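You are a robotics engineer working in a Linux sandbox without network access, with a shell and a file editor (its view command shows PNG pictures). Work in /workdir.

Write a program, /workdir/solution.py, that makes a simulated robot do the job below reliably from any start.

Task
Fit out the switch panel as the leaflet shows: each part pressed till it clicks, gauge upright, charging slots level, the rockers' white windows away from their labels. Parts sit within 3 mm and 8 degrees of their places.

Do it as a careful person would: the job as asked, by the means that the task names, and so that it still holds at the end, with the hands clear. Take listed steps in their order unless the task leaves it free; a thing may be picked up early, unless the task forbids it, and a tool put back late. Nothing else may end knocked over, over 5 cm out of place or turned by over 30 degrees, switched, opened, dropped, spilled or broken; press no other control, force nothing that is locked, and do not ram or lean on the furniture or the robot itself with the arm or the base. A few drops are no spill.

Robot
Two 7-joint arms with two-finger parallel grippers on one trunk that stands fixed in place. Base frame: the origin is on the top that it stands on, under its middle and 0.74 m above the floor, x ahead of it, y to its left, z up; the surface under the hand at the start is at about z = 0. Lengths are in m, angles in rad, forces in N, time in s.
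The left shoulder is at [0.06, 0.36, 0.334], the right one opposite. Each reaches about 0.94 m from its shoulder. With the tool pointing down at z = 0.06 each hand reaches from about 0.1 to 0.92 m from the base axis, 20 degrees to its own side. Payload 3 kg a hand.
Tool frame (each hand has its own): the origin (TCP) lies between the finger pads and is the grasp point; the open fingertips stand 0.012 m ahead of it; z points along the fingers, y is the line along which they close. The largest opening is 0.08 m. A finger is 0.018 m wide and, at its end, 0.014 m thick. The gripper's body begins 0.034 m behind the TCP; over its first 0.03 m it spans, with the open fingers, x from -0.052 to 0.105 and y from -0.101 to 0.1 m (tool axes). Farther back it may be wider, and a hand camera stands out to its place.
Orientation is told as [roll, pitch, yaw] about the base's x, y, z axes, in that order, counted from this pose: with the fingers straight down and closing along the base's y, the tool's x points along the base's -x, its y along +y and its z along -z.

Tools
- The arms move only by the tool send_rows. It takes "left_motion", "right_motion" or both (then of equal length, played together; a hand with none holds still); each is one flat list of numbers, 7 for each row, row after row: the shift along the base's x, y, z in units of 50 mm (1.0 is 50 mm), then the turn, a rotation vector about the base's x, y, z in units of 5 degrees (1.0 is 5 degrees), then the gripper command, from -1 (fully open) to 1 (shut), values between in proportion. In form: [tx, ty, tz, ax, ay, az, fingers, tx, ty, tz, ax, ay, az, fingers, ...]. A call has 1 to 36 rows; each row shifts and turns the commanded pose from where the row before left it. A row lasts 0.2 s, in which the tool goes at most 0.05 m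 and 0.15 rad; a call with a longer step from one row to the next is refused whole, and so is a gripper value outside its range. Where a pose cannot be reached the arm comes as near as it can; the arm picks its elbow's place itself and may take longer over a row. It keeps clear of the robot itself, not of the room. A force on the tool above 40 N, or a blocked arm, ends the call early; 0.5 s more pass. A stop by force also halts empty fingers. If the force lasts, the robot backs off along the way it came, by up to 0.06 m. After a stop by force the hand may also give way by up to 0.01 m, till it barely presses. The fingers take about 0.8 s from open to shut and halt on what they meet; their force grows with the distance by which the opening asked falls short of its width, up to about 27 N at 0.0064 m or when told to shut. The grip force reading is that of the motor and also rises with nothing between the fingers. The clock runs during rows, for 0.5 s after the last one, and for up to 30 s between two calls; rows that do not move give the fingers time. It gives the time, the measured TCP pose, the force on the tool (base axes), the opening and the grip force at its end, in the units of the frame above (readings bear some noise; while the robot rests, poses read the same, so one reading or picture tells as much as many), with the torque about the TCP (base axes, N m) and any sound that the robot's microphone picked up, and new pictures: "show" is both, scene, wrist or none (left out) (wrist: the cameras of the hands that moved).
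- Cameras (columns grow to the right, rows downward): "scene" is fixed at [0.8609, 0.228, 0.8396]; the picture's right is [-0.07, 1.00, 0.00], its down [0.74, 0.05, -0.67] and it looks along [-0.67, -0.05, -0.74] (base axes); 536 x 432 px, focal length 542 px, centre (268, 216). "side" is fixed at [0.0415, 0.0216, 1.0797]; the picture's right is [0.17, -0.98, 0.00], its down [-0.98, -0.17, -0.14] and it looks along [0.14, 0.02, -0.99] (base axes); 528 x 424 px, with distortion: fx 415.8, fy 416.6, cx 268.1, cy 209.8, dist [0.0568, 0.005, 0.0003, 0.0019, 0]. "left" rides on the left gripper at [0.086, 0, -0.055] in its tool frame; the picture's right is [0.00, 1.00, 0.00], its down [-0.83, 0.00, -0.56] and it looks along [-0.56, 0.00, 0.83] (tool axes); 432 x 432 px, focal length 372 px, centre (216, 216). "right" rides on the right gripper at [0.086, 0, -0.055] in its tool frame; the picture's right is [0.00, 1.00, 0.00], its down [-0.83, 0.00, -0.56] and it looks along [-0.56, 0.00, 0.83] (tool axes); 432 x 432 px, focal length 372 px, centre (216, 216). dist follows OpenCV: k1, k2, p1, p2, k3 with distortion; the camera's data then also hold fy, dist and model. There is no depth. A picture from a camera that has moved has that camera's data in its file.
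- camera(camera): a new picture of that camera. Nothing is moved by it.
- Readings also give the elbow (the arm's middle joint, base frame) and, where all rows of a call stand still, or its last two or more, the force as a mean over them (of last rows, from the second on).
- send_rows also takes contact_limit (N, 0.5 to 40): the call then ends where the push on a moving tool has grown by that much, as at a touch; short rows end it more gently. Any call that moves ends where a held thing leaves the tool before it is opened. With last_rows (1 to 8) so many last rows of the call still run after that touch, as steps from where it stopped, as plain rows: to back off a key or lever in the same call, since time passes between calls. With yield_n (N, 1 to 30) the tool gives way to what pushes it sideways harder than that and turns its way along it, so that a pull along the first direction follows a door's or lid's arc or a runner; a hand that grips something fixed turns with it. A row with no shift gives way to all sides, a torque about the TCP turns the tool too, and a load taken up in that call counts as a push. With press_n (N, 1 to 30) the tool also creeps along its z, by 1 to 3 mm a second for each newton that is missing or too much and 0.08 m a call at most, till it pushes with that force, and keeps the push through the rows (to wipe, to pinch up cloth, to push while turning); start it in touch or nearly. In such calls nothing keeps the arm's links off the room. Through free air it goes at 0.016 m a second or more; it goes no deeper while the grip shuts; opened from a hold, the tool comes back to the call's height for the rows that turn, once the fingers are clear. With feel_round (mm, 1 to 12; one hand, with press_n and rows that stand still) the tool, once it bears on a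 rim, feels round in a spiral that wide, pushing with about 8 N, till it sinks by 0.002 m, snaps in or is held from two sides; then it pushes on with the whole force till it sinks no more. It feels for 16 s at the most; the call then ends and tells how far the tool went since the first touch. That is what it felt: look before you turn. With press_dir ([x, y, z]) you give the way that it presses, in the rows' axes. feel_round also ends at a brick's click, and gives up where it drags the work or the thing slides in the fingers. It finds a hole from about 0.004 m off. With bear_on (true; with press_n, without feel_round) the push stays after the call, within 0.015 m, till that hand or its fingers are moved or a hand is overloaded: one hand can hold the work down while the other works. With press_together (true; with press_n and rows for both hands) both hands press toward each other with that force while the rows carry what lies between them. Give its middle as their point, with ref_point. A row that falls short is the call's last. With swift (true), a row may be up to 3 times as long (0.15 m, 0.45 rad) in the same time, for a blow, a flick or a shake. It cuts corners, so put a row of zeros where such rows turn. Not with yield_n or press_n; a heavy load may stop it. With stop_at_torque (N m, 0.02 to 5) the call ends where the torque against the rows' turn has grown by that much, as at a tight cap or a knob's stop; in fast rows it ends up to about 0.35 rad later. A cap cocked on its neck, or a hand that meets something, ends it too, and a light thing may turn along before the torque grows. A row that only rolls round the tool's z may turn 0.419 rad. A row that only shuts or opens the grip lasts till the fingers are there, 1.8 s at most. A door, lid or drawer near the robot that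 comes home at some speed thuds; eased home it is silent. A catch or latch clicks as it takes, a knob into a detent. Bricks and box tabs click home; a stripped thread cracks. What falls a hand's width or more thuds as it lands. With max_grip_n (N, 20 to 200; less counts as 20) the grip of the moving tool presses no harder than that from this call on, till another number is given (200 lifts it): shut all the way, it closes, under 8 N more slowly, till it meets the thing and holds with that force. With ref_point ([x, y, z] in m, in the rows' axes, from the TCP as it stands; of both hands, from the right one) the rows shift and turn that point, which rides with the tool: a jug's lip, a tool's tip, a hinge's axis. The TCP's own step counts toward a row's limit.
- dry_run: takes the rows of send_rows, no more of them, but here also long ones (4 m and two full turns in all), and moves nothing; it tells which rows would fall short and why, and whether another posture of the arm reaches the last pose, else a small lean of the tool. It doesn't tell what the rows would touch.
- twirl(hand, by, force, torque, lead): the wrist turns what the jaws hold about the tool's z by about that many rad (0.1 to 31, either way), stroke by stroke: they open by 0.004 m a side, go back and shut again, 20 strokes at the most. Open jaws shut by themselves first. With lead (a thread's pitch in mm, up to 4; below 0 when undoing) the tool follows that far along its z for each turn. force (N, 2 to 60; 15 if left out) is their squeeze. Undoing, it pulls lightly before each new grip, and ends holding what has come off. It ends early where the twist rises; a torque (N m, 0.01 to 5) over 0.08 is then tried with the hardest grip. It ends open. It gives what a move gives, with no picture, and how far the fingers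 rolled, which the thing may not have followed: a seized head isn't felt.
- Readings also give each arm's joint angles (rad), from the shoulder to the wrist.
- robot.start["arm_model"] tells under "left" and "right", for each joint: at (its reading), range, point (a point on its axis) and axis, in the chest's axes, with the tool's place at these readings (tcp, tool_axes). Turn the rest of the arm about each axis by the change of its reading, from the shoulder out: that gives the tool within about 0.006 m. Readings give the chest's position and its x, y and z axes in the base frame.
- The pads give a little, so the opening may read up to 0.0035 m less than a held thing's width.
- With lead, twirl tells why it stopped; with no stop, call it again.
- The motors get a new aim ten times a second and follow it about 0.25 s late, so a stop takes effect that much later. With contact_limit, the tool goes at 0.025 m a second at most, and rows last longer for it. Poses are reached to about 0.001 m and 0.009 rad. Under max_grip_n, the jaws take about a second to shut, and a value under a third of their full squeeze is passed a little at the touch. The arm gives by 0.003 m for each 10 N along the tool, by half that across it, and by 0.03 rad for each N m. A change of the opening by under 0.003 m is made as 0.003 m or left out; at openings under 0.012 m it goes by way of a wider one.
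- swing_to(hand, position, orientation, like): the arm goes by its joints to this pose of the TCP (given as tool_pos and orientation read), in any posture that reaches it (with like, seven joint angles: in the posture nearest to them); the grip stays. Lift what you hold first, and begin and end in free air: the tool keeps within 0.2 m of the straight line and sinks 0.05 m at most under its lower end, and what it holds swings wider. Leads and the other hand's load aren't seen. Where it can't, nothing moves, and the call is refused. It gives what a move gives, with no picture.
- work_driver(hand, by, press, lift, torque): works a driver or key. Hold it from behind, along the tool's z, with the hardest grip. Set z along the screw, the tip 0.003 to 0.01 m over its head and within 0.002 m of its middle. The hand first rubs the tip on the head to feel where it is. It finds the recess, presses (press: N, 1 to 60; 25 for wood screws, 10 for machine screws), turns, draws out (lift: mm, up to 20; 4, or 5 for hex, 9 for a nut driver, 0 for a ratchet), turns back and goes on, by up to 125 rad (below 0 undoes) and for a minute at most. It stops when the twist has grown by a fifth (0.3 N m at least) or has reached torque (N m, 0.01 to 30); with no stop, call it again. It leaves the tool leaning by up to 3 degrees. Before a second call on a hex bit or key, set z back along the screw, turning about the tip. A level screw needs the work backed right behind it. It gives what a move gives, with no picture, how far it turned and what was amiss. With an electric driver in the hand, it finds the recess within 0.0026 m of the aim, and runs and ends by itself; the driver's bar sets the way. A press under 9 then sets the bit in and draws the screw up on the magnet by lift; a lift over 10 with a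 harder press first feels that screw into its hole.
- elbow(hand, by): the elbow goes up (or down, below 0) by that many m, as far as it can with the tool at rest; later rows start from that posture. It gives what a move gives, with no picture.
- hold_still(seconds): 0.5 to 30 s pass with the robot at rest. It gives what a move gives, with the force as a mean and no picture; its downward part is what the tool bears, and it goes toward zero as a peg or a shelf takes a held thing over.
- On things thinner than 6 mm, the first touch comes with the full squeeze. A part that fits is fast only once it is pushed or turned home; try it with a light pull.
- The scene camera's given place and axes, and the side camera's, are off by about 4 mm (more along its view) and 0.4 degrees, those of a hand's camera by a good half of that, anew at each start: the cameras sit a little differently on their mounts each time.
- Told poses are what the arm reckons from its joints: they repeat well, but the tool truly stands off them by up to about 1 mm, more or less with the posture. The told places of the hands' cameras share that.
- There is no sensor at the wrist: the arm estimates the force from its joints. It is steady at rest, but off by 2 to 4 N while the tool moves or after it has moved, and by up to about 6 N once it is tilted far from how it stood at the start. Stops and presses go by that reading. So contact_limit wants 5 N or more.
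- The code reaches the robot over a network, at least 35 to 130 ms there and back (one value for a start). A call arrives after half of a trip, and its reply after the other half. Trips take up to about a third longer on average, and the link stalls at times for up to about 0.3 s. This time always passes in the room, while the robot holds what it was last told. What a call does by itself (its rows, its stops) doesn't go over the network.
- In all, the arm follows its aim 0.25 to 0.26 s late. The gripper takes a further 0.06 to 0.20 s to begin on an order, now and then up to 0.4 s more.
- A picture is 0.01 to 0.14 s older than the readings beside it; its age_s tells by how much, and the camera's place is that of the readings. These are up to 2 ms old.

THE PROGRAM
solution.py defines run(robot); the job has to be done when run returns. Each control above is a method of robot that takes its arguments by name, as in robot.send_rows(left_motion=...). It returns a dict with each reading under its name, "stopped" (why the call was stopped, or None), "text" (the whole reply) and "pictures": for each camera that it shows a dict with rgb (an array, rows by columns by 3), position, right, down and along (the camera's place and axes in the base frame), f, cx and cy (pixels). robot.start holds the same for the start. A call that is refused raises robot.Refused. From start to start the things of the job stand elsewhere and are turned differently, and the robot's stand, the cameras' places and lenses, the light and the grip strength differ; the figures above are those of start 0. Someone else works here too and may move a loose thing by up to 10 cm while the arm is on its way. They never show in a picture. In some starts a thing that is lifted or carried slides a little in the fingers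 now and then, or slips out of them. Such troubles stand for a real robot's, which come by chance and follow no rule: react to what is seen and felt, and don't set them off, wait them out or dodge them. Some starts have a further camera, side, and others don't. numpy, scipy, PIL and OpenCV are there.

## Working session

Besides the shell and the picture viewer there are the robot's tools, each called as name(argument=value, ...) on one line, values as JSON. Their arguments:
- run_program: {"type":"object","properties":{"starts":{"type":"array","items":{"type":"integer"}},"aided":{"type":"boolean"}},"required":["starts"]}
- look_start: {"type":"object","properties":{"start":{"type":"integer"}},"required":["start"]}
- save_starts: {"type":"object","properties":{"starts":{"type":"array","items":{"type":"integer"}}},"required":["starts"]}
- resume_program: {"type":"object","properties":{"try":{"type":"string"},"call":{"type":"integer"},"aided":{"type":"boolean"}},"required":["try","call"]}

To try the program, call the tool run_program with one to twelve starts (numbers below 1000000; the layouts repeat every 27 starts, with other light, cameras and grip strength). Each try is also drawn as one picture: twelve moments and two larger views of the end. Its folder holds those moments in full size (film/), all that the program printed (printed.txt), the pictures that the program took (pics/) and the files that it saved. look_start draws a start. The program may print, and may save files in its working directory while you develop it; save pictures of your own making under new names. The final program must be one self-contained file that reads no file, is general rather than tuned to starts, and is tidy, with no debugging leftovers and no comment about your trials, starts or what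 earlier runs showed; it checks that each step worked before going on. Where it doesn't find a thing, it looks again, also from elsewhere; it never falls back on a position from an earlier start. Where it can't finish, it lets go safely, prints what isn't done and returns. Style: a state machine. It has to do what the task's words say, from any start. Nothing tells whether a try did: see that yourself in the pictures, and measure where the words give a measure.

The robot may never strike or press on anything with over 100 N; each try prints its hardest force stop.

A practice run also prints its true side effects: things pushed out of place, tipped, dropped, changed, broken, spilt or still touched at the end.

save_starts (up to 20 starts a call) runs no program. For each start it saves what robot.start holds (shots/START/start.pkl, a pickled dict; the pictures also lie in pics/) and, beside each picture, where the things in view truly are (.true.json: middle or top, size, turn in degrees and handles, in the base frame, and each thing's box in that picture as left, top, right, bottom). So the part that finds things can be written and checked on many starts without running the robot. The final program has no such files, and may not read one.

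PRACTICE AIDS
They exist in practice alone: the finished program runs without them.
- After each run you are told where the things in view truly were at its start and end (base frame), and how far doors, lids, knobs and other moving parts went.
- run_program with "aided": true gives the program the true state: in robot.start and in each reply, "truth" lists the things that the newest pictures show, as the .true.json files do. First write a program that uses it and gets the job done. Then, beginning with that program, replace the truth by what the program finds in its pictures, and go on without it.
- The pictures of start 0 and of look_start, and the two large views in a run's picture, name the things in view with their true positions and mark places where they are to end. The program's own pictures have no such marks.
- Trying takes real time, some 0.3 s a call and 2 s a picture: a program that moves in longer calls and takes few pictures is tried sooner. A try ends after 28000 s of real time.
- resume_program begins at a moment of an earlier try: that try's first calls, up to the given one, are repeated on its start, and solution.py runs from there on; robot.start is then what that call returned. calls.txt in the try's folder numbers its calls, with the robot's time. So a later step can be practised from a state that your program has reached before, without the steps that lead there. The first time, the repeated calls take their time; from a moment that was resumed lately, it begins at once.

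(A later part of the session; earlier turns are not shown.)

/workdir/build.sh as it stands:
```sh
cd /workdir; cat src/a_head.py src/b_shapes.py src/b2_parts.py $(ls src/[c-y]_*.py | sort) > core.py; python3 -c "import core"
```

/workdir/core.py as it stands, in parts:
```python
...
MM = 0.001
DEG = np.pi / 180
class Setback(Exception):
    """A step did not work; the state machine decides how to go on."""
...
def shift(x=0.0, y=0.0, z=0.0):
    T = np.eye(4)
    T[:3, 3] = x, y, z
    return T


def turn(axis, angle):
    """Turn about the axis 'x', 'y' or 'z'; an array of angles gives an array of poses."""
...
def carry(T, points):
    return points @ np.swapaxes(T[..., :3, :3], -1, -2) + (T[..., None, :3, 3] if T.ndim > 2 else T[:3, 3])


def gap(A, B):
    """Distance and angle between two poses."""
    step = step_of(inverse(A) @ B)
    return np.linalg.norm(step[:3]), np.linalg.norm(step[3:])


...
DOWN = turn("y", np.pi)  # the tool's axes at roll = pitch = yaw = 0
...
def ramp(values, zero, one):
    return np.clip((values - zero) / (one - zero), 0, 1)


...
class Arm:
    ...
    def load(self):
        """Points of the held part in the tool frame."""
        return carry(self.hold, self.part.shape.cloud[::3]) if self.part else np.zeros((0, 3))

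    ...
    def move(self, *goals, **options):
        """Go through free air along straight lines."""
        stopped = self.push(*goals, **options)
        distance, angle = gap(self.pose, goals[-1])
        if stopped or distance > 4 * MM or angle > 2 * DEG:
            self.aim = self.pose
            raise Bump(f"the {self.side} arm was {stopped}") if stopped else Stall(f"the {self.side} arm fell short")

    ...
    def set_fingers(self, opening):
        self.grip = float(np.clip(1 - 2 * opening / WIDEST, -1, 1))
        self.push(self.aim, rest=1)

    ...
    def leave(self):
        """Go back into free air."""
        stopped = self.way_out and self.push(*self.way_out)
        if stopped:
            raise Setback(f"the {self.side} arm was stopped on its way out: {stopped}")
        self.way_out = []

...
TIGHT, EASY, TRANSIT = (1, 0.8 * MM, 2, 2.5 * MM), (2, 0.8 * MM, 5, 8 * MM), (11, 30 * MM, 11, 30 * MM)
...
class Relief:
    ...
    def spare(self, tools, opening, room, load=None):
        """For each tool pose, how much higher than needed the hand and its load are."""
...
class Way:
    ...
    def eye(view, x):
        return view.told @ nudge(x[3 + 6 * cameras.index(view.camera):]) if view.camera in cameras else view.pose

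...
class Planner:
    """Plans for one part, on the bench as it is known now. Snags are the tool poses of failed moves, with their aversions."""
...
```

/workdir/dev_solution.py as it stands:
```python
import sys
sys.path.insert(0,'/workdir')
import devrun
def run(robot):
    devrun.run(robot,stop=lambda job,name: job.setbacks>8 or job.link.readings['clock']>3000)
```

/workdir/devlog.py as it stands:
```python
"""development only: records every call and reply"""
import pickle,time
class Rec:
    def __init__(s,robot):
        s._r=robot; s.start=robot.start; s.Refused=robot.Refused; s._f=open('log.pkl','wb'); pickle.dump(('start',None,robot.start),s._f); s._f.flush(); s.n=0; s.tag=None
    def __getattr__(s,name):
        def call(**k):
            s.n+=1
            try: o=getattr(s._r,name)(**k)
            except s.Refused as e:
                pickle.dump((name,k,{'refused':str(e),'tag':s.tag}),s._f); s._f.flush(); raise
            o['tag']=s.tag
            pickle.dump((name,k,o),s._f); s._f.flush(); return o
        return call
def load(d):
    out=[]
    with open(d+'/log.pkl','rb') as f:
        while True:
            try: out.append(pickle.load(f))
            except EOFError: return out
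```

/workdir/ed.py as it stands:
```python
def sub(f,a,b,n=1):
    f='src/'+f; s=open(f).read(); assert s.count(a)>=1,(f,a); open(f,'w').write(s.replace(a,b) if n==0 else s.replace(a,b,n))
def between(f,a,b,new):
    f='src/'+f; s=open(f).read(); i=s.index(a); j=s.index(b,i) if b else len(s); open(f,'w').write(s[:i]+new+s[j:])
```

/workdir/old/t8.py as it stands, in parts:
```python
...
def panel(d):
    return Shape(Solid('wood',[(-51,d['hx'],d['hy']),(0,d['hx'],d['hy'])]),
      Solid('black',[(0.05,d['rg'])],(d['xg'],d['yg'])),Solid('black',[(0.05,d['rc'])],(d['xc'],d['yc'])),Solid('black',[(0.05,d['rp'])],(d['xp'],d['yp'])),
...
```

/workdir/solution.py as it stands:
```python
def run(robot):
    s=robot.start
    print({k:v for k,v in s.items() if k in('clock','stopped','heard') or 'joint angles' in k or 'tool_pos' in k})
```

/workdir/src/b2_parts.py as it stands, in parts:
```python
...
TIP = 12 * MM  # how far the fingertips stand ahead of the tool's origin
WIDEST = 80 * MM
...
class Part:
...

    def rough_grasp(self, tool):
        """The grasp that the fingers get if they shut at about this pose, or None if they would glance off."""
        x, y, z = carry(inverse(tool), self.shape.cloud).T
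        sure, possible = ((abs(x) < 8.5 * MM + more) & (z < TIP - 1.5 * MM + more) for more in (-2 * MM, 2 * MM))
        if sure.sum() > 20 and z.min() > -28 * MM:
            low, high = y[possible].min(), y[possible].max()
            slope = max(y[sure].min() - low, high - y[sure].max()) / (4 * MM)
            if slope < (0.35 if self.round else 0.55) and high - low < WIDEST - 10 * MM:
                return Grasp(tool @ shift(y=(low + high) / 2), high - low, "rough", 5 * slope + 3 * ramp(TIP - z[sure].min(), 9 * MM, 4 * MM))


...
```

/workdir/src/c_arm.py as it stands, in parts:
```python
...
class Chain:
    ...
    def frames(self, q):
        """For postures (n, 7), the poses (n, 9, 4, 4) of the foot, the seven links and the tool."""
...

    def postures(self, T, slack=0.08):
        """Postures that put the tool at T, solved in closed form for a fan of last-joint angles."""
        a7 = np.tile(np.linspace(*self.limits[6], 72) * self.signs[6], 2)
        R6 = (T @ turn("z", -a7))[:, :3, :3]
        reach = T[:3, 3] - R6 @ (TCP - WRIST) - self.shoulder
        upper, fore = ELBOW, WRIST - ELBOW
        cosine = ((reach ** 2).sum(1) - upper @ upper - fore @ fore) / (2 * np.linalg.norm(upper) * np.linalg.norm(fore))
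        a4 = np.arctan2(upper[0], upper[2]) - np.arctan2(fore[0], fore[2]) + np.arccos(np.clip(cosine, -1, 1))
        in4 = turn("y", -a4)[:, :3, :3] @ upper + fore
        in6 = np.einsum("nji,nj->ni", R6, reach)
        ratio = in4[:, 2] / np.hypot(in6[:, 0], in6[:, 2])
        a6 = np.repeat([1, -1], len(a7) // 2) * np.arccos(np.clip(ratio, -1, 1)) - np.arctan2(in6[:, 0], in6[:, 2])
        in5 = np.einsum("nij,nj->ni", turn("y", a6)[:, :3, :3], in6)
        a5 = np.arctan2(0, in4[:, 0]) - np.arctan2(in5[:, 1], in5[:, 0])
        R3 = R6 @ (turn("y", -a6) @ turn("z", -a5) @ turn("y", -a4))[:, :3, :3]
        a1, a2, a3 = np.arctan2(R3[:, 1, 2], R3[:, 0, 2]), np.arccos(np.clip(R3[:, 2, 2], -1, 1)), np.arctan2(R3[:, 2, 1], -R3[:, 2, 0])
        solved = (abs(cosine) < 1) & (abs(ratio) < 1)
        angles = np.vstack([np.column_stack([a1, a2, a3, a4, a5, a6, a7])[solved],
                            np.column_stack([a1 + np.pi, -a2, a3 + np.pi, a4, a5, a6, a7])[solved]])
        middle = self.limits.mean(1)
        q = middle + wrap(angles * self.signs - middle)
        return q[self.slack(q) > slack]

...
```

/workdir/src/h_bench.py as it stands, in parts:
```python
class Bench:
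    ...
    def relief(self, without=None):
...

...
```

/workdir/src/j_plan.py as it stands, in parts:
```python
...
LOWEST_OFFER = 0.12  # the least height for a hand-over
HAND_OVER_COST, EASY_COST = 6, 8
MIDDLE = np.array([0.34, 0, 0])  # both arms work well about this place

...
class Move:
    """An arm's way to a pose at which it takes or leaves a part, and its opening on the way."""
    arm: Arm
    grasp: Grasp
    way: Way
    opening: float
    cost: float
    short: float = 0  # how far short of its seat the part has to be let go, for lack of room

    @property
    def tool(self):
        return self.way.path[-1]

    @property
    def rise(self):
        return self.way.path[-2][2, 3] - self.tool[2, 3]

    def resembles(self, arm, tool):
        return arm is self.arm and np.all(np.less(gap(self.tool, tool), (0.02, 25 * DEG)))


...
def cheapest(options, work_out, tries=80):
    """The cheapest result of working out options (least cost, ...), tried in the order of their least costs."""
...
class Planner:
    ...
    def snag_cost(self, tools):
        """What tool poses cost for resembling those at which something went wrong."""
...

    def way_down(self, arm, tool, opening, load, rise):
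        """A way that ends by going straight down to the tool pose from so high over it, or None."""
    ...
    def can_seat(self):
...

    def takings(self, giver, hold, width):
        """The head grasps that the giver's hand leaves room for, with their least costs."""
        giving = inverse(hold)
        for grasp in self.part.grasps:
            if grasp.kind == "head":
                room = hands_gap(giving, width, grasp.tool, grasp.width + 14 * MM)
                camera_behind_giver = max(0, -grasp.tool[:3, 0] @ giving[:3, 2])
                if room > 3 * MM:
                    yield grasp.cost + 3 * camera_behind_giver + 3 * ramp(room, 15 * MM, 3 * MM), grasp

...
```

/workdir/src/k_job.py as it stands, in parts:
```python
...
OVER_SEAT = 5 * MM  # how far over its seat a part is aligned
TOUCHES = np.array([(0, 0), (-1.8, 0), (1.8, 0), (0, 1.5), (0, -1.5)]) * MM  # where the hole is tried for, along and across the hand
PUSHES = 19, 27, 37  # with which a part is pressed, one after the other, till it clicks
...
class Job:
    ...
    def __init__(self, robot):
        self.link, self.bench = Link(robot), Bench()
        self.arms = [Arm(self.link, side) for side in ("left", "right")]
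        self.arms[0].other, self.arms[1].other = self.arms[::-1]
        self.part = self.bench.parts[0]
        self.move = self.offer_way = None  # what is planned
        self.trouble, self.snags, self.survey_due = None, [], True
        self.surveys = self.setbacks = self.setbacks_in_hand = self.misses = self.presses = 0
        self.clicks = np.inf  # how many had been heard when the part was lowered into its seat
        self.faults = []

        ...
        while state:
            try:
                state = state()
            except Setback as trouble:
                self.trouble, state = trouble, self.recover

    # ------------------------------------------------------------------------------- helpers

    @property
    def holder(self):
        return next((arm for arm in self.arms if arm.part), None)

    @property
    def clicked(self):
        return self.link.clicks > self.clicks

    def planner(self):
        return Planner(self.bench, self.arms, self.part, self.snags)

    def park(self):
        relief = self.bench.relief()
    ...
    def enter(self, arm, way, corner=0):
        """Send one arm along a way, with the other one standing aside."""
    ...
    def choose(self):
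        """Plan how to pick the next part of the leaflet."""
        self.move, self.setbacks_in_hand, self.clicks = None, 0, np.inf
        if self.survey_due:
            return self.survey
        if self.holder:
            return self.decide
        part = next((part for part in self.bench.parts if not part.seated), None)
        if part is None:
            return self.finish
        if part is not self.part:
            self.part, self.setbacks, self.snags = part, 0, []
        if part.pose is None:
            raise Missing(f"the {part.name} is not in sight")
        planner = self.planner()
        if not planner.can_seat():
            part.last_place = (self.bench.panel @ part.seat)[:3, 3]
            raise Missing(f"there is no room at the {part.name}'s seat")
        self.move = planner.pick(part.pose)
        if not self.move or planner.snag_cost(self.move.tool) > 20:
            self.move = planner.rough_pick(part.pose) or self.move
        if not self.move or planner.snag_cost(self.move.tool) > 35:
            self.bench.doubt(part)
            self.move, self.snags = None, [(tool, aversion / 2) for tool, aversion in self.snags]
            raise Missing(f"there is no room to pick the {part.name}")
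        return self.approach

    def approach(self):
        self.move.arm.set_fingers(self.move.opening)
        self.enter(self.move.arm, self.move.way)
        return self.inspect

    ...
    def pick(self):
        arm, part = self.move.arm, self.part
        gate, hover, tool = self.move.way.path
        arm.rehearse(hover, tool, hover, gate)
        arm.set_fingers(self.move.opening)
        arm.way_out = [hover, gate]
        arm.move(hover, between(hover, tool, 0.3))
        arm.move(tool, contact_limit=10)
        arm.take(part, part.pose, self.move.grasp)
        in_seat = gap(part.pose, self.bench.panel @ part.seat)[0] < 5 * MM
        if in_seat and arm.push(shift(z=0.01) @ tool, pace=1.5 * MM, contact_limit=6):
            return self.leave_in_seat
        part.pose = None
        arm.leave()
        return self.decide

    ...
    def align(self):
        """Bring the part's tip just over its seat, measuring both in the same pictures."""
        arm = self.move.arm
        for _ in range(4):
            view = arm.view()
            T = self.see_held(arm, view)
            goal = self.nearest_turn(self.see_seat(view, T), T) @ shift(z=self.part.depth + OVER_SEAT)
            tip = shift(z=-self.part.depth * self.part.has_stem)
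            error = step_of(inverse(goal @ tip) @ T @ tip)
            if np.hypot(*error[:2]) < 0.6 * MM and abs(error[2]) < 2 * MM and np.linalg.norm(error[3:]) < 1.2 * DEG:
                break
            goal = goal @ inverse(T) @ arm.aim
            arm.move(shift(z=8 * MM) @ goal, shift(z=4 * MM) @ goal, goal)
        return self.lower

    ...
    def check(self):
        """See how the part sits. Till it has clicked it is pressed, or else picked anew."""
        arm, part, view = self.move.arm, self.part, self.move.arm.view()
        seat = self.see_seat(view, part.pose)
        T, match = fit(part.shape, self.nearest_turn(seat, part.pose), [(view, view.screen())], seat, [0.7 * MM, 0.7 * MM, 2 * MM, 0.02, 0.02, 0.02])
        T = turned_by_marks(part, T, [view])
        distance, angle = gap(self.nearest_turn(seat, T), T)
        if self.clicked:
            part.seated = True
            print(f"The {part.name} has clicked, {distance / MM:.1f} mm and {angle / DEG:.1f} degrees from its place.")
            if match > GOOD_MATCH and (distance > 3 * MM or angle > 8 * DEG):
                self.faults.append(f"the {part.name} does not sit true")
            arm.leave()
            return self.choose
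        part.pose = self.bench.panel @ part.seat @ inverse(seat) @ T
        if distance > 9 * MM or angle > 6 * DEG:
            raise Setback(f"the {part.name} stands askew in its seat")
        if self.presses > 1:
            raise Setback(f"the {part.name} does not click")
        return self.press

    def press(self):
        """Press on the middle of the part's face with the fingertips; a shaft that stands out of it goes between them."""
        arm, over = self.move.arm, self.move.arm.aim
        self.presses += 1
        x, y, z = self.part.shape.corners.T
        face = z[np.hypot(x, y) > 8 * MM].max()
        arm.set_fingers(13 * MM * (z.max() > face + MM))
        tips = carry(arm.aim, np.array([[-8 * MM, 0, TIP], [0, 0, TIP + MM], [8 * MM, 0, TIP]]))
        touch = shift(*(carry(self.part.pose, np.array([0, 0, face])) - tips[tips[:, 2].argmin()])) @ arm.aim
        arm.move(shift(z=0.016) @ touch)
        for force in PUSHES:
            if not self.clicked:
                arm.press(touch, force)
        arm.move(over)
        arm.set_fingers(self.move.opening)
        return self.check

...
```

```bash
cd /workdir && export OPENBLAS_NUM_THREADS=1 && grep -n "def ramp" -A4 src/*.py && grep -n "def relief" -A14 src/h_bench.py && python - <<'E'
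from ed import *
sub('c_arm.py','''    def postures(self, T, slack=0.08):''','''    def leverage(self, q):
        """The joints' levers for an upright push on the tool. Where they are short, the arm is stiff and bounces on what it presses."""
        heights = self.frames(q + 1e-4 * np.eye(8, 7))[:, 8, 2, 3]
        return np.linalg.norm(heights[:7] - heights[7]) / 1e-4

    def postures(self, T, slack=0.08):''')
sub('b2_parts.py','''    def rough_grasp(self, tool):''','''    def touch(self, tool):
        """Where a tool, turned as given, has its fingertips on the middle of the part's face, and their opening: a shaft goes between them."""
        x, y, z = self.shape.corners.T
        face = z[np.hypot(x, y) > 8 * MM].max()
        tips = carry(tool, np.array([[-8 * MM, 0, TIP], [0, 0, TIP + MM], [8 * MM, 0, TIP]]))
        return shift(*(carry(self.pose, np.array([0, 0, face])) - tips[tips[:, 2].argmin()])) @ tool, 13 * MM * (z.max() > face + MM)

    def rough_grasp(self, tool):''')
sub('j_plan.py','''HAND_OVER_COST, EASY_COST = 6, 8
''','''LEAST_LEVERAGE = 0.42  # that an arm should have for pressing
HAND_OVER_COST, EASY_COST = 6, 8
''')
sub('j_plan.py','''    """An arm's way to a pose at which it takes or leaves a part, and its opening on the way."""''',
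'''    """An arm's way to a pose at which it takes, leaves or (with no grasp) presses a part, and its opening on the way."""''')
sub('j_plan.py','''    def takings(self, giver, hold, width):''','''    def pressing(self):
        """The move that brings the fingertips onto the part in its seat, in a posture that gives; or None."""
        def work_out(cost, arm, tool):
            way = self.way_down(arm, tool, WIDEST, None, 0.05)
            lack = way and ramp(arm.chain.leverage(way.postures[-1]), LEAST_LEVERAGE + 0.06, LEAST_LEVERAGE - 0.12)
            return way and Move(arm, None, way, WIDEST, cost + way.cost + 40 * lack)

        options = []
        for yaw, pitch in itertools.product(range(0, 360, 30), (0, -12, 12)):
            tool, opening = self.part.touch(turn("z", yaw * DEG) @ turn("y", pitch * DEG) @ DOWN)
            if self.relief.spare(tool, opening, EASY)[0] > 0:
                options += [(abs(pitch) / 8 + self.snag_cost(tool), arm, tool) for arm in self.arms]
        return cheapest(options, work_out)

    def takings(self, giver, hold, width):''')
sub('k_job.py','''self.misses = self.presses = 0
        self.clicks = np.inf''','''self.misses = self.presses_left = 0
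        self.clicks = np.inf''')
sub('k_job.py','''    def planner(self):''','''    @property
    def in_seat(self):
        return gap(self.part.pose, self.bench.panel @ self.part.seat)[0] < NEAR_SEAT

    def planner(self):''')
sub('k_job.py','''TOUCHES = ''','''NEAR_SEAT = 9 * MM  # how far from its place a part that stands in its seat may be
TOUCHES = ''')
sub('k_job.py','''        """Plan how to pick the next part of the leaflet."""''','''        """Plan how to pick the next part of the leaflet, or how to press it if it waits in its seat."""''')
sub('k_job.py','''self.part, self.setbacks, self.snags = part, 0, []''','''self.part, self.setbacks, self.presses_left, self.snags = part, 0, 0, []''')
sub('k_job.py','''        planner = self.planner()
        if not planner.can_seat():''','''        planner = self.planner()
        self.move = planner.pressing() if self.presses_left and self.in_seat else None
        if self.move:
            self.clicks = self.link.clicks
            return self.approach
        if not planner.can_seat():''')
sub('k_job.py','''        self.enter(self.move.arm, self.move.way)
        return self.inspect''','''        self.enter(self.move.arm, self.move.way)
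        return self.inspect if self.move.grasp else self.check''')
sub('k_job.py','''        in_seat = gap(part.pose, self.bench.panel @ part.seat)[0] < 5 * MM
        if in_seat and''','''        if self.in_seat and''')
sub('k_job.py','''        self.misses = self.presses = 0
        return self.sight''','''        self.misses = 0
        return self.sight''')
sub('k_job.py','''        arm = self.move.arm
        self.part.pose = shift(z=-self.move.short)''','''        arm, self.presses_left = self.move.arm, 2
        self.part.pose = shift(z=-self.move.short)''')
between('k_job.py','''        if distance > 9 * MM or angle > 6 * DEG:''','''        arm.move(shift(z=0.016) @ touch)''','''        if distance > NEAR_SEAT or angle > 6 * DEG:
            self.presses_left = 0
            raise Setback(f"the {part.name} stands askew in its seat")
        if not self.presses_left:
            raise Setback(f"the {part.name} does not click")
        if self.move.grasp and arm.chain.leverage(arm.q) < LEAST_LEVERAGE and self.planner().pressing():
            arm.leave()
            return self.choose
        return self.press

    def press(self):
        """Press on the middle of the part's face with the fingertips, harder each time, till it clicks."""
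        arm, over = self.move.arm, self.move.arm.aim
        self.presses_left -= 1
        touch, opening = self.part.touch(over)
        arm.set_fingers(opening)
''')
sub('k_job.py','''"""See how the part sits. Till it has clicked it is pressed, or else picked anew."""''','''"""See how the part sits. Till it has clicked it is pressed, from a posture that gives, or else picked anew."""''')
E
sh build.sh; sed -n '/def check/,/def recover/p' src/k_job.py
```

```text
src/d_view.py:11:def ramp(values, zero, one):
src/d_view.py-12-    return np.clip((values - zero) / (one - zero), 0, 1)
src/d_view.py-13-
src/d_view.py-14-
src/d_view.py-15-def tints(rgb):
21:    def relief(self, without=None):
22-        return Relief(self.roof, [POST_FOOT.cloud] + [carry(T, shape.cloud) for shape, T in self.placed(without)])
23-
24-    def near(self, place, without, radius=0.13):
25-        """Solids and poses of the things that may hide what is at a place."""
26-        return [(shape.solids[:1] if shape is PANEL else shape.solids, T) for shape, T in self.placed(without)
27-                if np.linalg.norm(T[:2, 3] - place[:2]) < radius + shape.radius]
28-
29-    def study(self, views, held):
30-        """Learn everything anew from a survey's views."""
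31-        self.find_panel(views)
32-        roof = carve(views, past_tape=False)
33-        loose = [part for part in self.parts if not part.seated and part not in held]
34-        for part in loose:
35-            part.pose = None
    def check(self):
        """See how the part sits. Till it has clicked it is pressed, from a posture that gives, or else picked anew."""
        arm, part, view = self.move.arm, self.part, self.move.arm.view()
        seat = self.see_seat(view, part.pose)
        T, match = fit(part.shape, self.nearest_turn(seat, part.pose), [(view, view.screen())], seat, [0.7 * MM, 0.7 * MM, 2 * MM, 0.02, 0.02, 0.02])
        T = turned_by_marks(part, T, [view])
        distance, angle = gap(self.nearest_turn(seat, T), T)
        if self.clicked:
            part.seated = True
            print(f"The {part.name} has clicked, {distance / MM:.1f} mm and {angle / DEG:.1f} degrees from its place.")
            if match > GOOD_MATCH and (distance > 3 * MM or angle > 8 * DEG):
                self.faults.append(f"the {part.name} does not sit true")
            arm.leave()
            return self.choose
        part.pose = self.bench.panel @ part.seat @ inverse(seat) @ T
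        if distance > NEAR_SEAT or angle > 6 * DEG:
            self.presses_left = 0
            raise Setback(f"the {part.name} stands askew in its seat")
        if not self.presses_left:
            raise Setback(f"the {part.name} does not click")
        if self.move.grasp and arm.chain.leverage(arm.q) < LEAST_LEVERAGE and self.planner().pressing():
            arm.leave()
            return self.choose
        return self.press

    def press(self):
        """Press on the middle of the part's face with the fingertips, harder each time, till it clicks."""
        arm, over = self.move.arm, self.move.arm.aim
        self.presses_left -= 1
        touch, opening = self.part.touch(over)
        arm.set_fingers(opening)
        arm.move(shift(z=0.016) @ touch)
        for force in PUSHES:
            if not self.clicked:
                arm.press(touch, force)
        arm.move(over)
        arm.set_fingers(self.move.opening)
        return self.check

    def recover(self):
```

```bash
cd /workdir && export OPENBLAS_NUM_THREADS=1 && cat > t122.py <<'E'
import sys,glob,pickle,time,numpy as np,core
from core import *
for d in sorted(sum((glob.glob(a) for a in sys.argv[1:]),[])):
    out=[];seen=set()
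    for f in sorted(glob.glob(d+'/st/*_lower.pkl')):
        try: job=pickle.load(open(f,'rb'))[0]
        except Exception as e: continue
        if job.part.name in seen: continue
        seen.add(job.part.name); arm=job.move.arm; lev=arm.chain.leverage(arm.q)
        if lev>=LEAST_LEVERAGE: out.append('.'); continue
        job.part.pose=job.bench.panel@job.part.seat; arm.part=None
        t=time.time(); m=Planner(job.bench,job.arms,job.part,[]).pressing()
        out.append(f"{lev:.2f}>"+(f"{'=' if m.arm is arm else ''}{m.arm.chain.leverage(m.way.postures[-1]):.2f}({m.cost:.0f},{time.time()-t:.0f}s)" if m else 'NONE'))
    if out: print(d[5:],' '.join(out),flush=True)
E
timeout 560 python t122.py 'runs/044*' 'runs/03[0-9]*' 'runs/02[5-9]*'
```

```text
025_start40 .
026_start40 .
027_start40 . 0.27>0.56(0,0s)
028_start30 . . . . 0.25>=0.24(43,2s) . . . .
028_start31 . . . . . . . . .
028_start32 . . . . . . . . .
028_start35 . . . . .
028_start43 . . . . . . . . .
028_start44 0.36>0.69(0,0s) . . . . . . . .
032_start104 0.37>0.69(0,0s) . . . . . . . .
032_start62 . . . . . . . 0.30>0.68(0,0s) .
032_start77 . . . . . 0.32>0.49(0,0s) . . .
032_start79 . . . . . . . 0.38>0.63(0,0s) .
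034_start131 0.37>0.69(0,0s) . . . . 0.32>0.49(0,0s) . . .
034_start58 . . . . . . . . .
034_start64 . . . . 0.28>0.79(0,0s) . . . .
034_start67 . . . . . . . . 0.29>0.56(0,0s)
034_start89 . . . . . . . . .
035_start54 . . . . . . . . .
035_start55 . . . . . . . . .
035_start56 . . . . . . 0.28>0.61(0,0s) . .
035_start57 . . . . 0.25>=0.24(43,2s) . . . .
035_start59 . .
035_start60 . . . . . . . . .
038_start34 . . . . . . . . 0.42>=0.53(2,0s)
038_start35 . . . . . . . . .
038_start36 . . . 0.28>0.63(0,0s) . . . . 0.32>0.56(0,0s)
038_start38 . . .
038_start44 0.36>0.69(0,0s) . 0.38>=0.49(0,0s) . . 0.40>=0.49(0,0s) . . .
038_start59 . . 0.30>0.63(0,0s) 0.41>0.67(0,0s) . .
039_start31 . . . 0.31>0.61(0,0s) . . . . .
039_start37 . . . . 0.30>0.80(0,0s) . . . .
039_start38 . . . 0.29>=0.28(43,0s) 0.30>=0.45(11,1s) 0.36>=0.52(2,2s) 0.26>0.55(0,0s) . 0.30>0.59(0,0s)
039_start43 . . . . . . . . .
039_start59 . . 0.30>0.63(0,0s) 0.41>0.67(0,0s) . . . . .
039_start62 . . . . . . .
044_start200 . . . 0.29>=0.28(43,0s) 0.29>0.42(16,1s) 0.37>=0.52(2,1s) 0.27>0.55(0,0s) . 0.42>0.59(0,0s)
044_start201 . . 0.38>=0.49(0,0s) . 0.34>0.56(0,0s) . 0.36>=0.53(0,0s) . .
044_start202 . . . . . 0.28>0.59(0,0s) . . 0.28>0.56(0,0s)
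044_start203 . . 0.31>0.58(0,0s) 0.28>0.63(0,0s)
044_start204 0.41>=0.57(0,0s) . . 0.34>=0.33(38,0s) 0.33>0.40(19,1s) 0.31>=0.32(40,0s) 0.40>0.48(0,0s) . .
044_start205 . . . . . . . . .
```

```bash
cd /workdir && export OPENBLAS_NUM_THREADS=1 && python - <<'E'
from ed import *
sub('j_plan.py','''itertools.product(range(0, 360, 30), (0, -12, 12)):
            tool, opening''','''itertools.product(range(0, 360, 15), (0, -10, 10, -20, 20, -30, 30)):
            tool, opening''')
sub('j_plan.py','''self.snag_cost(tool), arm, tool) for arm in self.arms]
        return cheapest(options, work_out)''','''self.snag_cost(tool), arm, tool) for arm in self.arms]
        return cheapest(options, work_out, len(options))''')
E
sh build.sh; sed -i 's/({m.cost:.0f},/({m.cost:.0f},{np.degrees(np.arccos(-m.tool[2,2])):.0f}d,/' t122.py; timeout 560 python t122.py 'runs/044_start20[04]' 'runs/035_start57' 'runs/039_start38' 'runs/028_start30'
```

```text
028_start30 . . . . 0.25>0.91(4,30d,7s) . . . .
035_start57 . . . . 0.25>0.86(4,30d,7s) . . . .
039_start38 . . . 0.29>=0.45(12,30d,1s) 0.30>0.46(7,10d,3s) 0.36>=0.52(3,20d,3s) 0.26>0.55(0,0d,0s) . 0.30>0.59(0,0d,0s)
044_start200 . . . 0.29>=0.45(12,30d,1s) 0.29>0.46(7,10d,3s) 0.37>=0.49(2,10d,2s) 0.27>0.55(0,0d,0s) . 0.42>0.59(0,0d,0s)
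044_start204 0.41>=0.57(0,0d,0s) . . 0.34>=0.49(4,30d,0s) 0.33>=0.48(3,20d,3s) 0.31>=0.46(7,20d,1s) 0.40>0.48(0,0d,0s) . .
```

```bash
cd /workdir && cp dev_solution.py solution.py
```

```text
(no output)
```

run_program(starts=[200,204,300,301,202,203], aided=true)

```text
start 200: the program crashed; ended at 471 s after 281 calls; force stops 0; side effects: none; picture: runs/050_start200/film.png
truly, at the start (base frame, m): switch panel middle [0.213, 0.045, 0.026], turned 177.0 degrees; battery gauge middle [0.233, -0.136, 0.02], turned 2.0 degrees; charging outlet middle [0.27, -0.208, 0.021], turned -66.0 degrees; power outlet middle [0.364, -0.192, 0.015], turned -79.0 degrees; dimmer unit middle [0.35, -0.12, 0.016], turned 31.0 degrees; dimmer knob middle [0.099, -0.079, 0.01], turned -44.0 degrees; yellow rocker switch middle [0.309, 0.224, 0.012], turned -135.0 degrees; blue rocker switch middle [0.396, -0.007, 0.012], turned -149.0 degrees; green rocker switch middle [0.177, 0.221, 0.012], turned -83.0 degrees; red rocker switch middle [0.254, 0.339, 0.012], turned 85.0 degrees; leaflet middle [0.549, 0.035, 0.133], turned -90.0 degrees; red hose tail middle [0.331, 0.49, 0.031], turned -90.0 degrees; strainer bowl middle [0.25, 0.405, 0.028], turned -90.0 degrees; yellow hose tail middle [0.277, 0.49, 0.031], turned -90.0 degrees; hose tail holder middle [0.25, 0.49, 0.01], turned -90.0 degrees; blue hose tail middle [0.223, 0.49, 0.031], turned -90.0 degrees
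truly, at the end (base frame, m): switch panel middle [0.213, 0.045, 0.026], turned 177.0 degrees; battery gauge middle [0.297, 0.004, 0.043], turned 177.0 degrees; charging outlet middle [0.226, 0.008, 0.042], turned 176.0 degrees; power outlet middle [0.171, 0.011, 0.042], turned 177.0 degrees; dimmer unit middle [0.116, 0.014, 0.052], turned 177.0 degrees; dimmer knob middle [0.099, -0.079, 0.01], turned -44.0 degrees; yellow rocker switch middle [0.309, 0.224, 0.012], turned -135.0 degrees; blue rocker switch middle [0.396, -0.007, 0.012], turned -149.0 degrees; green rocker switch middle [0.177, 0.221, 0.012], turned -83.0 degrees; red rocker switch middle [0.254, 0.339, 0.012], turned 85.0 degrees; rack upright middle [0.217, -0.328, 0.058], turned -90.0 degrees; strainer screen middle [0.17, 0.405, 0.026], turned -90.0 degrees; rack upright middle [0.217, -0.38, 0.058], turned -90.0 degrees; leaflet middle [0.549, 0.035, 0.133], turned -90.0 degrees; upright holder middle [0.21, -0.38, 0.012], turned -90.0 degrees; strainer bowl middle [0.25, 0.405, 0.028], turned -90.0 degrees
The gauge has clicked, 0.0 mm and 0.3 degrees from its place.
The charging outlet has clicked, 1.6 mm and 0.7 degrees from its place.
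The power outlet has clicked, 1.7 mm and 0.1 degrees from its place.
Traceback (most recent call last):
  File "solution.py", line 5, in run
    devrun.run(robot,stop=lambda job,name: job.setbacks>8 or job.link.readings['clock']>3000)
    ~~~~~~~~~~^^^^^^^^^^^^^^^^^^^^^^^^^^^^^^^^^^^^^^^^^^^^^^^^^^^^^^^^^^^^^^^^^^^^^^^^^^^^^^^
  File "/workdir/devrun.py", line 38, in run
    say(f"{rec.n} t={job.link.readings['clock']:.0f}/{time.time()-t0:.0f} {cur[0]} [{job.part.name}]"+(f" {m.arm.side} {m.grasp.kind} {m.cost:.1f}" if m and cur[0] in('approach','hold_out','carry_to_seat','pick') else ''))
                                                                                                                        ^^^^^^^^^^^^
AttributeError: 'NoneType' object has no attribute 'kind'

start 204: the program crashed; ended at 178 s after 100 calls; force stops 0; side effects: none; picture: runs/050_start204/film.png
truly, at the start (base frame, m): switch panel middle [0.204, -0.018, 0.026], turned 177.0 degrees; battery gauge middle [0.147, -0.232, 0.02], turned -4.0 degrees; charging outlet middle [0.324, -0.159, 0.021], turned -15.0 degrees; power outlet middle [0.41, -0.219, 0.015], turned 64.0 degrees; dimmer unit middle [0.239, -0.308, 0.016], turned -78.0 degrees; dimmer knob middle [0.433, -0.097, 0.01], turned -170.0 degrees; yellow rocker switch middle [0.267, 0.163, 0.012], turned 157.0 degrees; blue rocker switch middle [0.109, 0.198, 0.012], turned -75.0 degrees; green rocker switch middle [0.117, 0.121, 0.012], turned 68.0 degrees; red rocker switch middle [0.313, 0.277, 0.012], turned 97.0 degrees; leaflet middle [0.591, -0.003, 0.133], turned -89.0 degrees; rack upright middle [0.267, -0.378, 0.058], turned -90.0 degrees; rack back board middle [0.39, -0.495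, 0.049], turned -90.0 degrees; rack upright middle [0.267, -0.43, 0.058], turned -90.0 degrees; back board holder middle [0.39, -0.495, 0.012], turned -90.0 degrees; rack upright middle [0.267, -0.482, 0.058], turned -90.0 degrees
truly, at the end (base frame, m): switch panel middle [0.204, -0.018, 0.026], turned 177.0 degrees; battery gauge middle [0.288, -0.058, 0.044], turned 176.0 degrees; charging outlet middle [0.324, -0.159, 0.021], turned -15.0 degrees; power outlet middle [0.41, -0.219, 0.015], turned 64.0 degrees; dimmer unit middle [0.239, -0.308, 0.016], turned -78.0 degrees; dimmer knob middle [0.433, -0.097, 0.01], turned -170.0 degrees; yellow rocker switch middle [0.267, 0.163, 0.012], turned 157.0 degrees; blue rocker switch middle [0.109, 0.198, 0.012], turned -75.0 degrees; green rocker switch middle [0.117, 0.121, 0.012], turned 68.0 degrees; red rocker switch middle [0.313, 0.277, 0.012], turned 97.0 degrees; leaflet middle [0.591, -0.003, 0.133], turned -89.0 degrees; rack upright middle [0.267, -0.378, 0.058], turned -90.0 degrees; rack upright middle [0.267, -0.43, 0.058], turned -90.0 degrees; upright holder middle [0.26, -0.43, 0.012], turned -90.0 degrees; strainer bowl middle [0.3, 0.355, 0.028], turned -90.0 degrees; rack upright middle [0.267, -0.482, 0.058], turned -90.0 degrees
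Traceback (most recent call last):
  File "solution.py", line 5, in run
    devrun.run(robot,stop=lambda job,name: job.setbacks>8 or job.link.readings['clock']>3000)
    ~~~~~~~~~~^^^^^^^^^^^^^^^^^^^^^^^^^^^^^^^^^^^^^^^^^^^^^^^^^^^^^^^^^^^^^^^^^^^^^^^^^^^^^^^
  File "/workdir/devrun.py", line 38, in run
    say(f"{rec.n} t={job.link.readings['clock']:.0f}/{time.time()-t0:.0f} {cur[0]} [{job.part.name}]"+(f" {m.arm.side} {m.grasp.kind} {m.cost:.1f}" if m and cur[0] in('approach','hold_out','carry_to_seat','pick') else ''))
                                                                                                                        ^^^^^^^^^^^^
AttributeError: 'NoneType' object has no attribute 'kind'

start 300: the program crashed; ended at 832 s after 438 calls; force stops 0; side effects: none; picture: runs/050_start300/film.png
truly, at the start (base frame, m): switch panel middle [0.278, -0.324, 0.026], turned -90.0 degrees; battery gauge middle [0.121, -0.497, 0.02], turned -25.0 degrees; charging outlet middle [0.16, -0.235, 0.021], turned 139.0 degrees; power outlet middle [0.427, -0.36, 0.015], turned 79.0 degrees; dimmer unit middle [0.159, -0.599, 0.016], turned -175.0 degrees; dimmer knob middle [0.426, -0.612, 0.01], turned -84.0 degrees; yellow rocker switch middle [0.433, -0.276, 0.012], turned 149.0 degrees; blue rocker switch middle [0.131, -0.123, 0.012], turned -162.0 degrees; green rocker switch middle [0.284, -0.085, 0.012], turned -103.0 degrees; red rocker switch middle [0.352, -0.507, 0.012], turned 126.0 degrees; leaflet middle [0.599, -0.315, 0.133], turned -90.0 degrees; rack upright middle [0.267, -0.678, 0.058], turned -90.0 degrees; red hose tail middle [0.381, 0.14, 0.031], turned -90.0 degrees; strainer bowl middle [0.3, 0.055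, 0.028], turned -90.0 degrees; yellow hose tail middle [0.327, 0.14, 0.031], turned -90.0 degrees; rack upright middle [0.267, -0.73, 0.058], turned -90.0 degrees
truly, at the end (base frame, m): switch panel middle [0.279, -0.324, 0.026], turned -90.0 degrees; battery gauge middle [0.314, -0.238, 0.043], turned -89.0 degrees; charging outlet middle [0.314, -0.309, 0.042], turned -90.0 degrees; power outlet middle [0.315, -0.364, 0.042], turned -57.0 degrees; dimmer unit middle [0.315, -0.42, 0.051], turned 90.0 degrees; dimmer knob middle [0.315, -0.42, 0.071], turned -110.0 degrees; yellow rocker switch middle [0.433, -0.276, 0.012], turned 149.0 degrees; blue rocker switch middle [0.131, -0.123, 0.012], turned -162.0 degrees; green rocker switch middle [0.284, -0.085, 0.012], turned -103.0 degrees; red rocker switch middle [0.352, -0.507, 0.012], turned 126.0 degrees; rack upright middle [0.267, -0.678, 0.058], turned -90.0 degrees; leaflet middle [0.599, -0.315, 0.133], turned -90.0 degrees; rack upright middle [0.267, -0.73, 0.058], turned -90.0 degrees; upright holder middle [0.26, -0.73, 0.012], turned -90.0 degrees; rack upright middle [0.267, -0.782, 0.058], turned -90.0 degrees; rack back board middle [0.39, -0.795, 0.049], turned -90.0 degrees
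Setback: the gauge is not where it was.
The gauge has clicked, 0.2 mm and 1.4 degrees from its place.
The charging outlet has clicked, 1.6 mm and 0.5 degrees from its place.
The power outlet has clicked, 1.4 mm and 0.4 degrees from its place.
The dimmer has clicked, 1.7 mm and 1.4 degrees from its place.
Traceback (most recent call last):
  File "solution.py", line 5, in run
    devrun.run(robot,stop=lambda job,name: job.setbacks>8 or job.link.readings['clock']>3000)
    ~~~~~~~~~~^^^^^^^^^^^^^^^^^^^^^^^^^^^^^^^^^^^^^^^^^^^^^^^^^^^^^^^^^^^^^^^^^^^^^^^^^^^^^^^
  File "/workdir/devrun.py", line 38, in run
    say(f"{rec.n} t={job.link.readings['clock']:.0f}/{time.time()-t0:.0f} {cur[0]} [{job.part.name}]"+(f" {m.arm.side} {m.grasp.kind} {m.cost:.1f}" if m and cur[0] in('approach','hold_out','carry_to_seat','pick') else ''))
                                                                                                                        ^^^^^^^^^^^^
AttributeError: 'NoneType' object has no attribute 'kind'

start 301: the program crashed; ended at 328 s after 196 calls; force stops 0; side effects: none; picture: runs/050_start301/film.png
truly, at the start (base frame, m): switch panel middle [0.279, 0.173, 0.026], turned -88.0 degrees; battery gauge middle [0.428, 0.181, 0.02], turned 93.0 degrees; charging outlet middle [0.181, -0.026, 0.021], turned -15.0 degrees; power outlet middle [0.266, -0.03, 0.015], turned -180.0 degrees; dimmer unit middle [0.448, 0.069, 0.016], turned 158.0 degrees; dimmer knob middle [0.335, -0.124, 0.01], turned -138.0 degrees; yellow rocker switch middle [0.418, 0.275, 0.012], turned 45.0 degrees; blue rocker switch middle [0.088, 0.196, 0.012], turned 59.0 degrees; green rocker switch middle [0.088, 0.125, 0.012], turned 12.0 degrees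; red rocker switch middle [0.351, 0.374, 0.012], turned 63.0 degrees; leaflet middle [0.599, 0.185, 0.133], turned -90.0 degrees; red hose tail middle [0.381, 0.64, 0.031], turned -90.0 degrees; strainer bowl middle [0.3, 0.555, 0.028], turned -90.0 degrees; yellow hose tail middle [0.327, 0.64, 0.031], turned -90.0 degrees; blue hose tail middle [0.273, 0.64, 0.031], turned -90.0 degrees; hose tail holder middle [0.3, 0.64, 0.01], turned -90.0 degrees
truly, at the end (base frame, m): switch panel middle [0.279, 0.173, 0.026], turned -88.0 degrees; battery gauge middle [0.313, 0.26, 0.043], turned -88.0 degrees; charging outlet middle [0.315, 0.189, 0.042], turned -89.0 degrees; power outlet middle [0.317, 0.134, 0.043], turned 152.0 degrees; dimmer unit middle [0.448, 0.069, 0.016], turned 158.0 degrees; dimmer knob middle [0.335, -0.124, 0.01], turned -138.0 degrees; yellow rocker switch middle [0.418, 0.275, 0.012], turned 45.0 degrees; blue rocker switch middle [0.088, 0.196, 0.012], turned 59.0 degrees; green rocker switch middle [0.088, 0.125, 0.012], turned 12.0 degrees; red rocker switch middle [0.351, 0.374, 0.012], turned 63.0 degrees; leaflet middle [0.599, 0.185, 0.133], turned -90.0 degrees; rack upright middle [0.267, -0.178, 0.058], turned -90.0 degrees; rack upright middle [0.267, -0.23, 0.058], turned -90.0 degrees; upright holder middle [0.26, -0.23, 0.012], turned -90.0 degrees; rack upright middle [0.267, -0.282, 0.058], turned -90.0 degrees; strainer bowl middle [0.3, 0.555, 0.028], turned -90.0 degrees
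The gauge has clicked, 0.3 mm and 0.2 degrees from its place.
The charging outlet has clicked, 0.6 mm and 0.3 degrees from its place.
Traceback (most recent call last):
  File "solution.py", line 5, in run
    devrun.run(robot,stop=lambda job,name: job.setbacks>8 or job.link.readings['clock']>3000)
    ~~~~~~~~~~^^^^^^^^^^^^^^^^^^^^^^^^^^^^^^^^^^^^^^^^^^^^^^^^^^^^^^^^^^^^^^^^^^^^^^^^^^^^^^^
  File "/workdir/devrun.py", line 38, in run
    say(f"{rec.n} t={job.link.readings['clock']:.0f}/{time.time()-t0:.0f} {cur[0]} [{job.part.name}]"+(f" {m.arm.side} {m.grasp.kind} {m.cost:.1f}" if m and cur[0] in('approach','hold_out','carry_to_seat','pick') else ''))
                                                                                                                        ^^^^^^^^^^^^
AttributeError: 'NoneType' object has no attribute 'kind'

start 202: the program crashed; ended at 1199 s after 725 calls; force stops 0; side effects: none; picture: runs/050_start202/film.png
truly, at the start (base frame, m): switch panel middle [0.27, -0.015, 0.026], turned -90.0 degrees; battery gauge middle [0.274, -0.23, 0.02], turned -9.0 degrees; charging outlet middle [0.442, -0.14, 0.021], turned 82.0 degrees; power outlet middle [0.448, -0.224, 0.015], turned -106.0 degrees; dimmer unit middle [0.433, 0.047, 0.016], turned 107.0 degrees; dimmer knob middle [0.148, -0.252, 0.01], turned -44.0 degrees; yellow rocker switch middle [0.236, 0.248, 0.012], turned 102.0 degrees; blue rocker switch middle [0.124, 0.087, 0.012], turned 20.0 degrees; green rocker switch middle [0.391, 0.174, 0.012], turned 104.0 degrees; red rocker switch middle [0.444, -0.033, 0.012], turned 116.0 degrees; leaflet middle [0.599, -0.015, 0.133], turned -90.0 degrees; red hose tail middle [0.381, 0.44, 0.031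], turned -90.0 degrees; strainer bowl middle [0.3, 0.355, 0.028], turned -90.0 degrees; yellow hose tail middle [0.327, 0.44, 0.031], turned -90.0 degrees; hose tail holder middle [0.3, 0.44, 0.01], turned -90.0 degrees; blue hose tail middle [0.273, 0.44, 0.031], turned -90.0 degrees
truly, at the end (base frame, m): switch panel middle [0.27, -0.015, 0.026], turned -90.0 degrees; battery gauge middle [0.306, 0.071, 0.043], turned -90.0 degrees; charging outlet middle [0.306, 0.0, 0.042], turned -90.0 degrees; power outlet middle [0.306, -0.055, 0.042], turned -90.0 degrees; dimmer unit middle [0.307, -0.111, 0.051], turned -90.0 degrees; dimmer knob middle [0.307, -0.111, 0.07], turned -155.0 degrees; yellow rocker switch middle [0.236, 0.248, 0.012], turned 102.0 degrees; blue rocker switch middle [0.242, 0.013, 0.047], turned -90.0 degrees; green rocker switch middle [0.242, -0.043, 0.046], turned -90.0 degrees; red rocker switch middle [0.243, -0.099, 0.046], turned -90.0 degrees; leaflet middle [0.599, -0.015, 0.133], turned -90.0 degrees; strainer screen middle [0.22, 0.355, 0.026], turned -90.0 degrees; strainer bowl middle [0.3, 0.355, 0.028], turned -90.0 degrees; rack upright middle [0.267, -0.378, 0.058], turned -90.0 degrees
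The gauge has clicked, 0.3 mm and 0.3 degrees from its place.
The charging outlet has clicked, 1.7 mm and 0.6 degrees from its place.
The power outlet has clicked, 1.1 mm and 0.3 degrees from its place.
The dimmer has clicked, 0.9 mm and 0.7 degrees from its place.
The knob has clicked, 0.3 mm and 0.2 degrees from its place.
Setback: the red rocker slipped out of the right hand.
The red rocker has clicked, 0.7 mm and 0.7 degrees from its place.
The green rocker has clicked, 0.2 mm and 1.6 degrees from its place.
Traceback (most recent call last):
  File "solution.py", line 5, in run
    devrun.run(robot,stop=lambda job,name: job.setbacks>8 or job.link.readings['clock']>3000)
    ~~~~~~~~~~^^^^^^^^^^^^^^^^^^^^^^^^^^^^^^^^^^^^^^^^^^^^^^^^^^^^^^^^^^^^^^^^^^^^^^^^^^^^^^^
  File "/workdir/devrun.py", line 38, in run
    say(f"{rec.n} t={job.link.readings['clock']:.0f}/{time.time()-t0:.0f} {cur[0]} [{job.part.name}]"+(f" {m.arm.side} {m.grasp.kind} {m.cost:.1f}" if m and cur[0] in('approach','hold_out','carry_to_seat','pick') else ''))
                                                                                                                        ^^^^^^^^^^^^
AttributeError: 'NoneType' object has no attribute 'kind'

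start 203: the program crashed; ended at 911 s after 525 calls; force stops 0; side effects: none; picture: runs/050_start203/film.png
truly, at the start (base frame, m): switch panel middle [0.27, -0.015, 0.026], turned -90.0 degrees; battery gauge middle [0.118, -0.08, 0.02], turned -32.0 degrees; charging outlet middle [0.331, -0.206, 0.021], turned -98.0 degrees; power outlet middle [0.193, -0.219, 0.015], turned 32.0 degrees; dimmer unit middle [0.184, -0.308, 0.016], turned 2.0 degrees; dimmer knob middle [0.364, -0.306, 0.01], turned 127.0 degrees; yellow rocker switch middle [0.416, 0.315, 0.012], turned 72.0 degrees; blue rocker switch middle [0.364, 0.194, 0.012], turned 158.0 degrees; green rocker switch middle [0.141, 0.232, 0.012], turned -165.0 degrees; red rocker switch middle [0.402, 0.091, 0.012], turned -159.0 degrees; leaflet middle [0.57, -0.04, 0.133], turned -95.0 degrees; heat gun switch middle [0.867, -0.124, 0.219], turned to -24.0 degrees (shut -24.0, open 24.0); heat gun plug middle [0.792, 0.03, 0.245], turned 90.0 degrees; heat gun cord middle [0.815, 0.254, 0.165]; bench rag middle [0.9, -0.257, 0.162], its own corners [[1.0, -0.288, 0.161], [1.0, -0.287, 0.163], [0.803, -0.286, 0.163], [0.801, -0.286, 0.161]], 66% lying open; heat gun middle [0.892, -0.057, 0.193], turned 82.0 degrees
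truly, at the end (base frame, m): switch panel middle [0.248, 0.052, 0.026], turned -91.0 degrees; battery gauge middle [0.285, 0.138, 0.043], turned -91.0 degrees; charging outlet middle [0.284, 0.067, 0.042], turned 90.0 degrees; power outlet middle [0.284, 0.012, 0.042], turned 118.0 degrees; dimmer unit middle [0.283, -0.044, 0.051], turned 89.0 degrees; dimmer knob middle [0.283, -0.044, 0.07], turned 41.0 degrees; yellow rocker switch middle [0.416, 0.315, 0.012], turned 72.0 degrees; blue rocker switch middle [0.364, 0.194, 0.012], turned 158.0 degrees; green rocker switch middle [0.141, 0.232, 0.012], turned -165.0 degrees; red rocker switch middle [0.219, -0.032, 0.047], turned -91.0 degrees; leaflet middle [0.57, -0.04, 0.133], turned -95.0 degrees; rack upright middle [0.267, -0.378, 0.058], turned -90.0 degrees; strainer screen middle [0.22, 0.355, 0.026], turned -90.0 degrees; strainer bowl middle [0.3, 0.355, 0.028], turned -90.0 degrees; rack upright middle [0.267, -0.43, 0.058], turned -90.0 degrees; upright holder middle [0.26, -0.43, 0.012], turned -90.0 degrees
truly, parts that move: heat gun switch turns from -24 (shut) to 24 (open) degrees: -24 at the start, -24 to -24 on the way, -24 at the end
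Setback: the panel is not where it was.
The gauge has clicked, 0.1 mm and 0.5 degrees from its place.
The charging outlet has clicked, 1.2 mm and 0.4 degrees from its place.
The power outlet has clicked, 1.4 mm and 0.5 degrees from its place.
The dimmer has clicked, 0.6 mm and 0.1 degrees from its place.
The knob has clicked, 0.9 mm and 0.5 degrees from its place.
Traceback (most recent call last):
  File "solution.py", line 5, in run
    devrun.run(robot,stop=lambda job,name: job.setbacks>8 or job.link.readings['clock']>3000)
    ~~~~~~~~~~^^^^^^^^^^^^^^^^^^^^^^^^^^^^^^^^^^^^^^^^^^^^^^^^^^^^^^^^^^^^^^^^^^^^^^^^^^^^^^^
  File "/workdir/devrun.py", line 38, in run
    say(f"{rec.n} t={job.link.readings['clock']:.0f}/{time.time()-t0:.0f} {cur[0]} [{job.part.name}]"+(f" {m.arm.side} {m.grasp.kind} {m.cost:.1f}" if m and cur[0] in('approach','hold_out','carry_to_seat','pick') else ''))
                                                                                                                        ^^^^^^^^^^^^
AttributeError: 'NoneType' object has no attribute 'kind'
```

```bash
cd /workdir && export OPENBLAS_NUM_THREADS=1 && sed -i 's/{m.grasp.kind} {m.cost/{m.grasp and m.grasp.kind} {m.cost/' devrun.py && rm -rf runs/046* runs/049* && df -h /workdir | tail -1 && python - <<'E'
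# dry check of the pressing states with a stub robot: no exceptions in approach/check bookkeeping
import pickle,glob,core,numpy as np
from core import *
for d in sorted(glob.glob('runs/050*')):
    f=sorted(glob.glob(d+'/st/*_approach.pkl'))[-1]; job,_=pickle.load(open(f,'rb')); m=job.move
    print(d[5:],job.part.name,m.arm.side,f'{m.cost:.1f} lev {m.arm.chain.leverage(m.way.postures[-1]):.2f} lean {np.degrees(np.arccos(-m.tool[2,2].clip(-1,1))):.0f} rise {m.rise:.3f}',job.presses_left,job.clicks)
E
grep -c "cannot follow" runs/050*/printed.txt
```

```text
/dev/vda        252G   45G   37G  56% /
050_start200 dimmer right 12.2 lev 0.45 lean 30 rise 0.050 2 3
050_start202 blue rocker left 0.1 lev 0.48 lean 0 rise 0.050 2 7
050_start203 red rocker left 0.0 lev 0.52 lean 0 rise 0.050 2 5
050_start204 gauge left 0.0 lev 0.57 lean 0 rise 0.050 2 0
050_start300 knob left 4.4 lev 0.91 lean 30 rise 0.050 2 4
050_start301 power outlet right 0.0 lev 0.66 lean 0 rise 0.050 2 2
runs/050_start200/printed.txt:0
runs/050_start202/printed.txt:0
runs/050_start203/printed.txt:0
runs/050_start204/printed.txt:0
runs/050_start300/printed.txt:0
runs/050_start301/printed.txt:0
```

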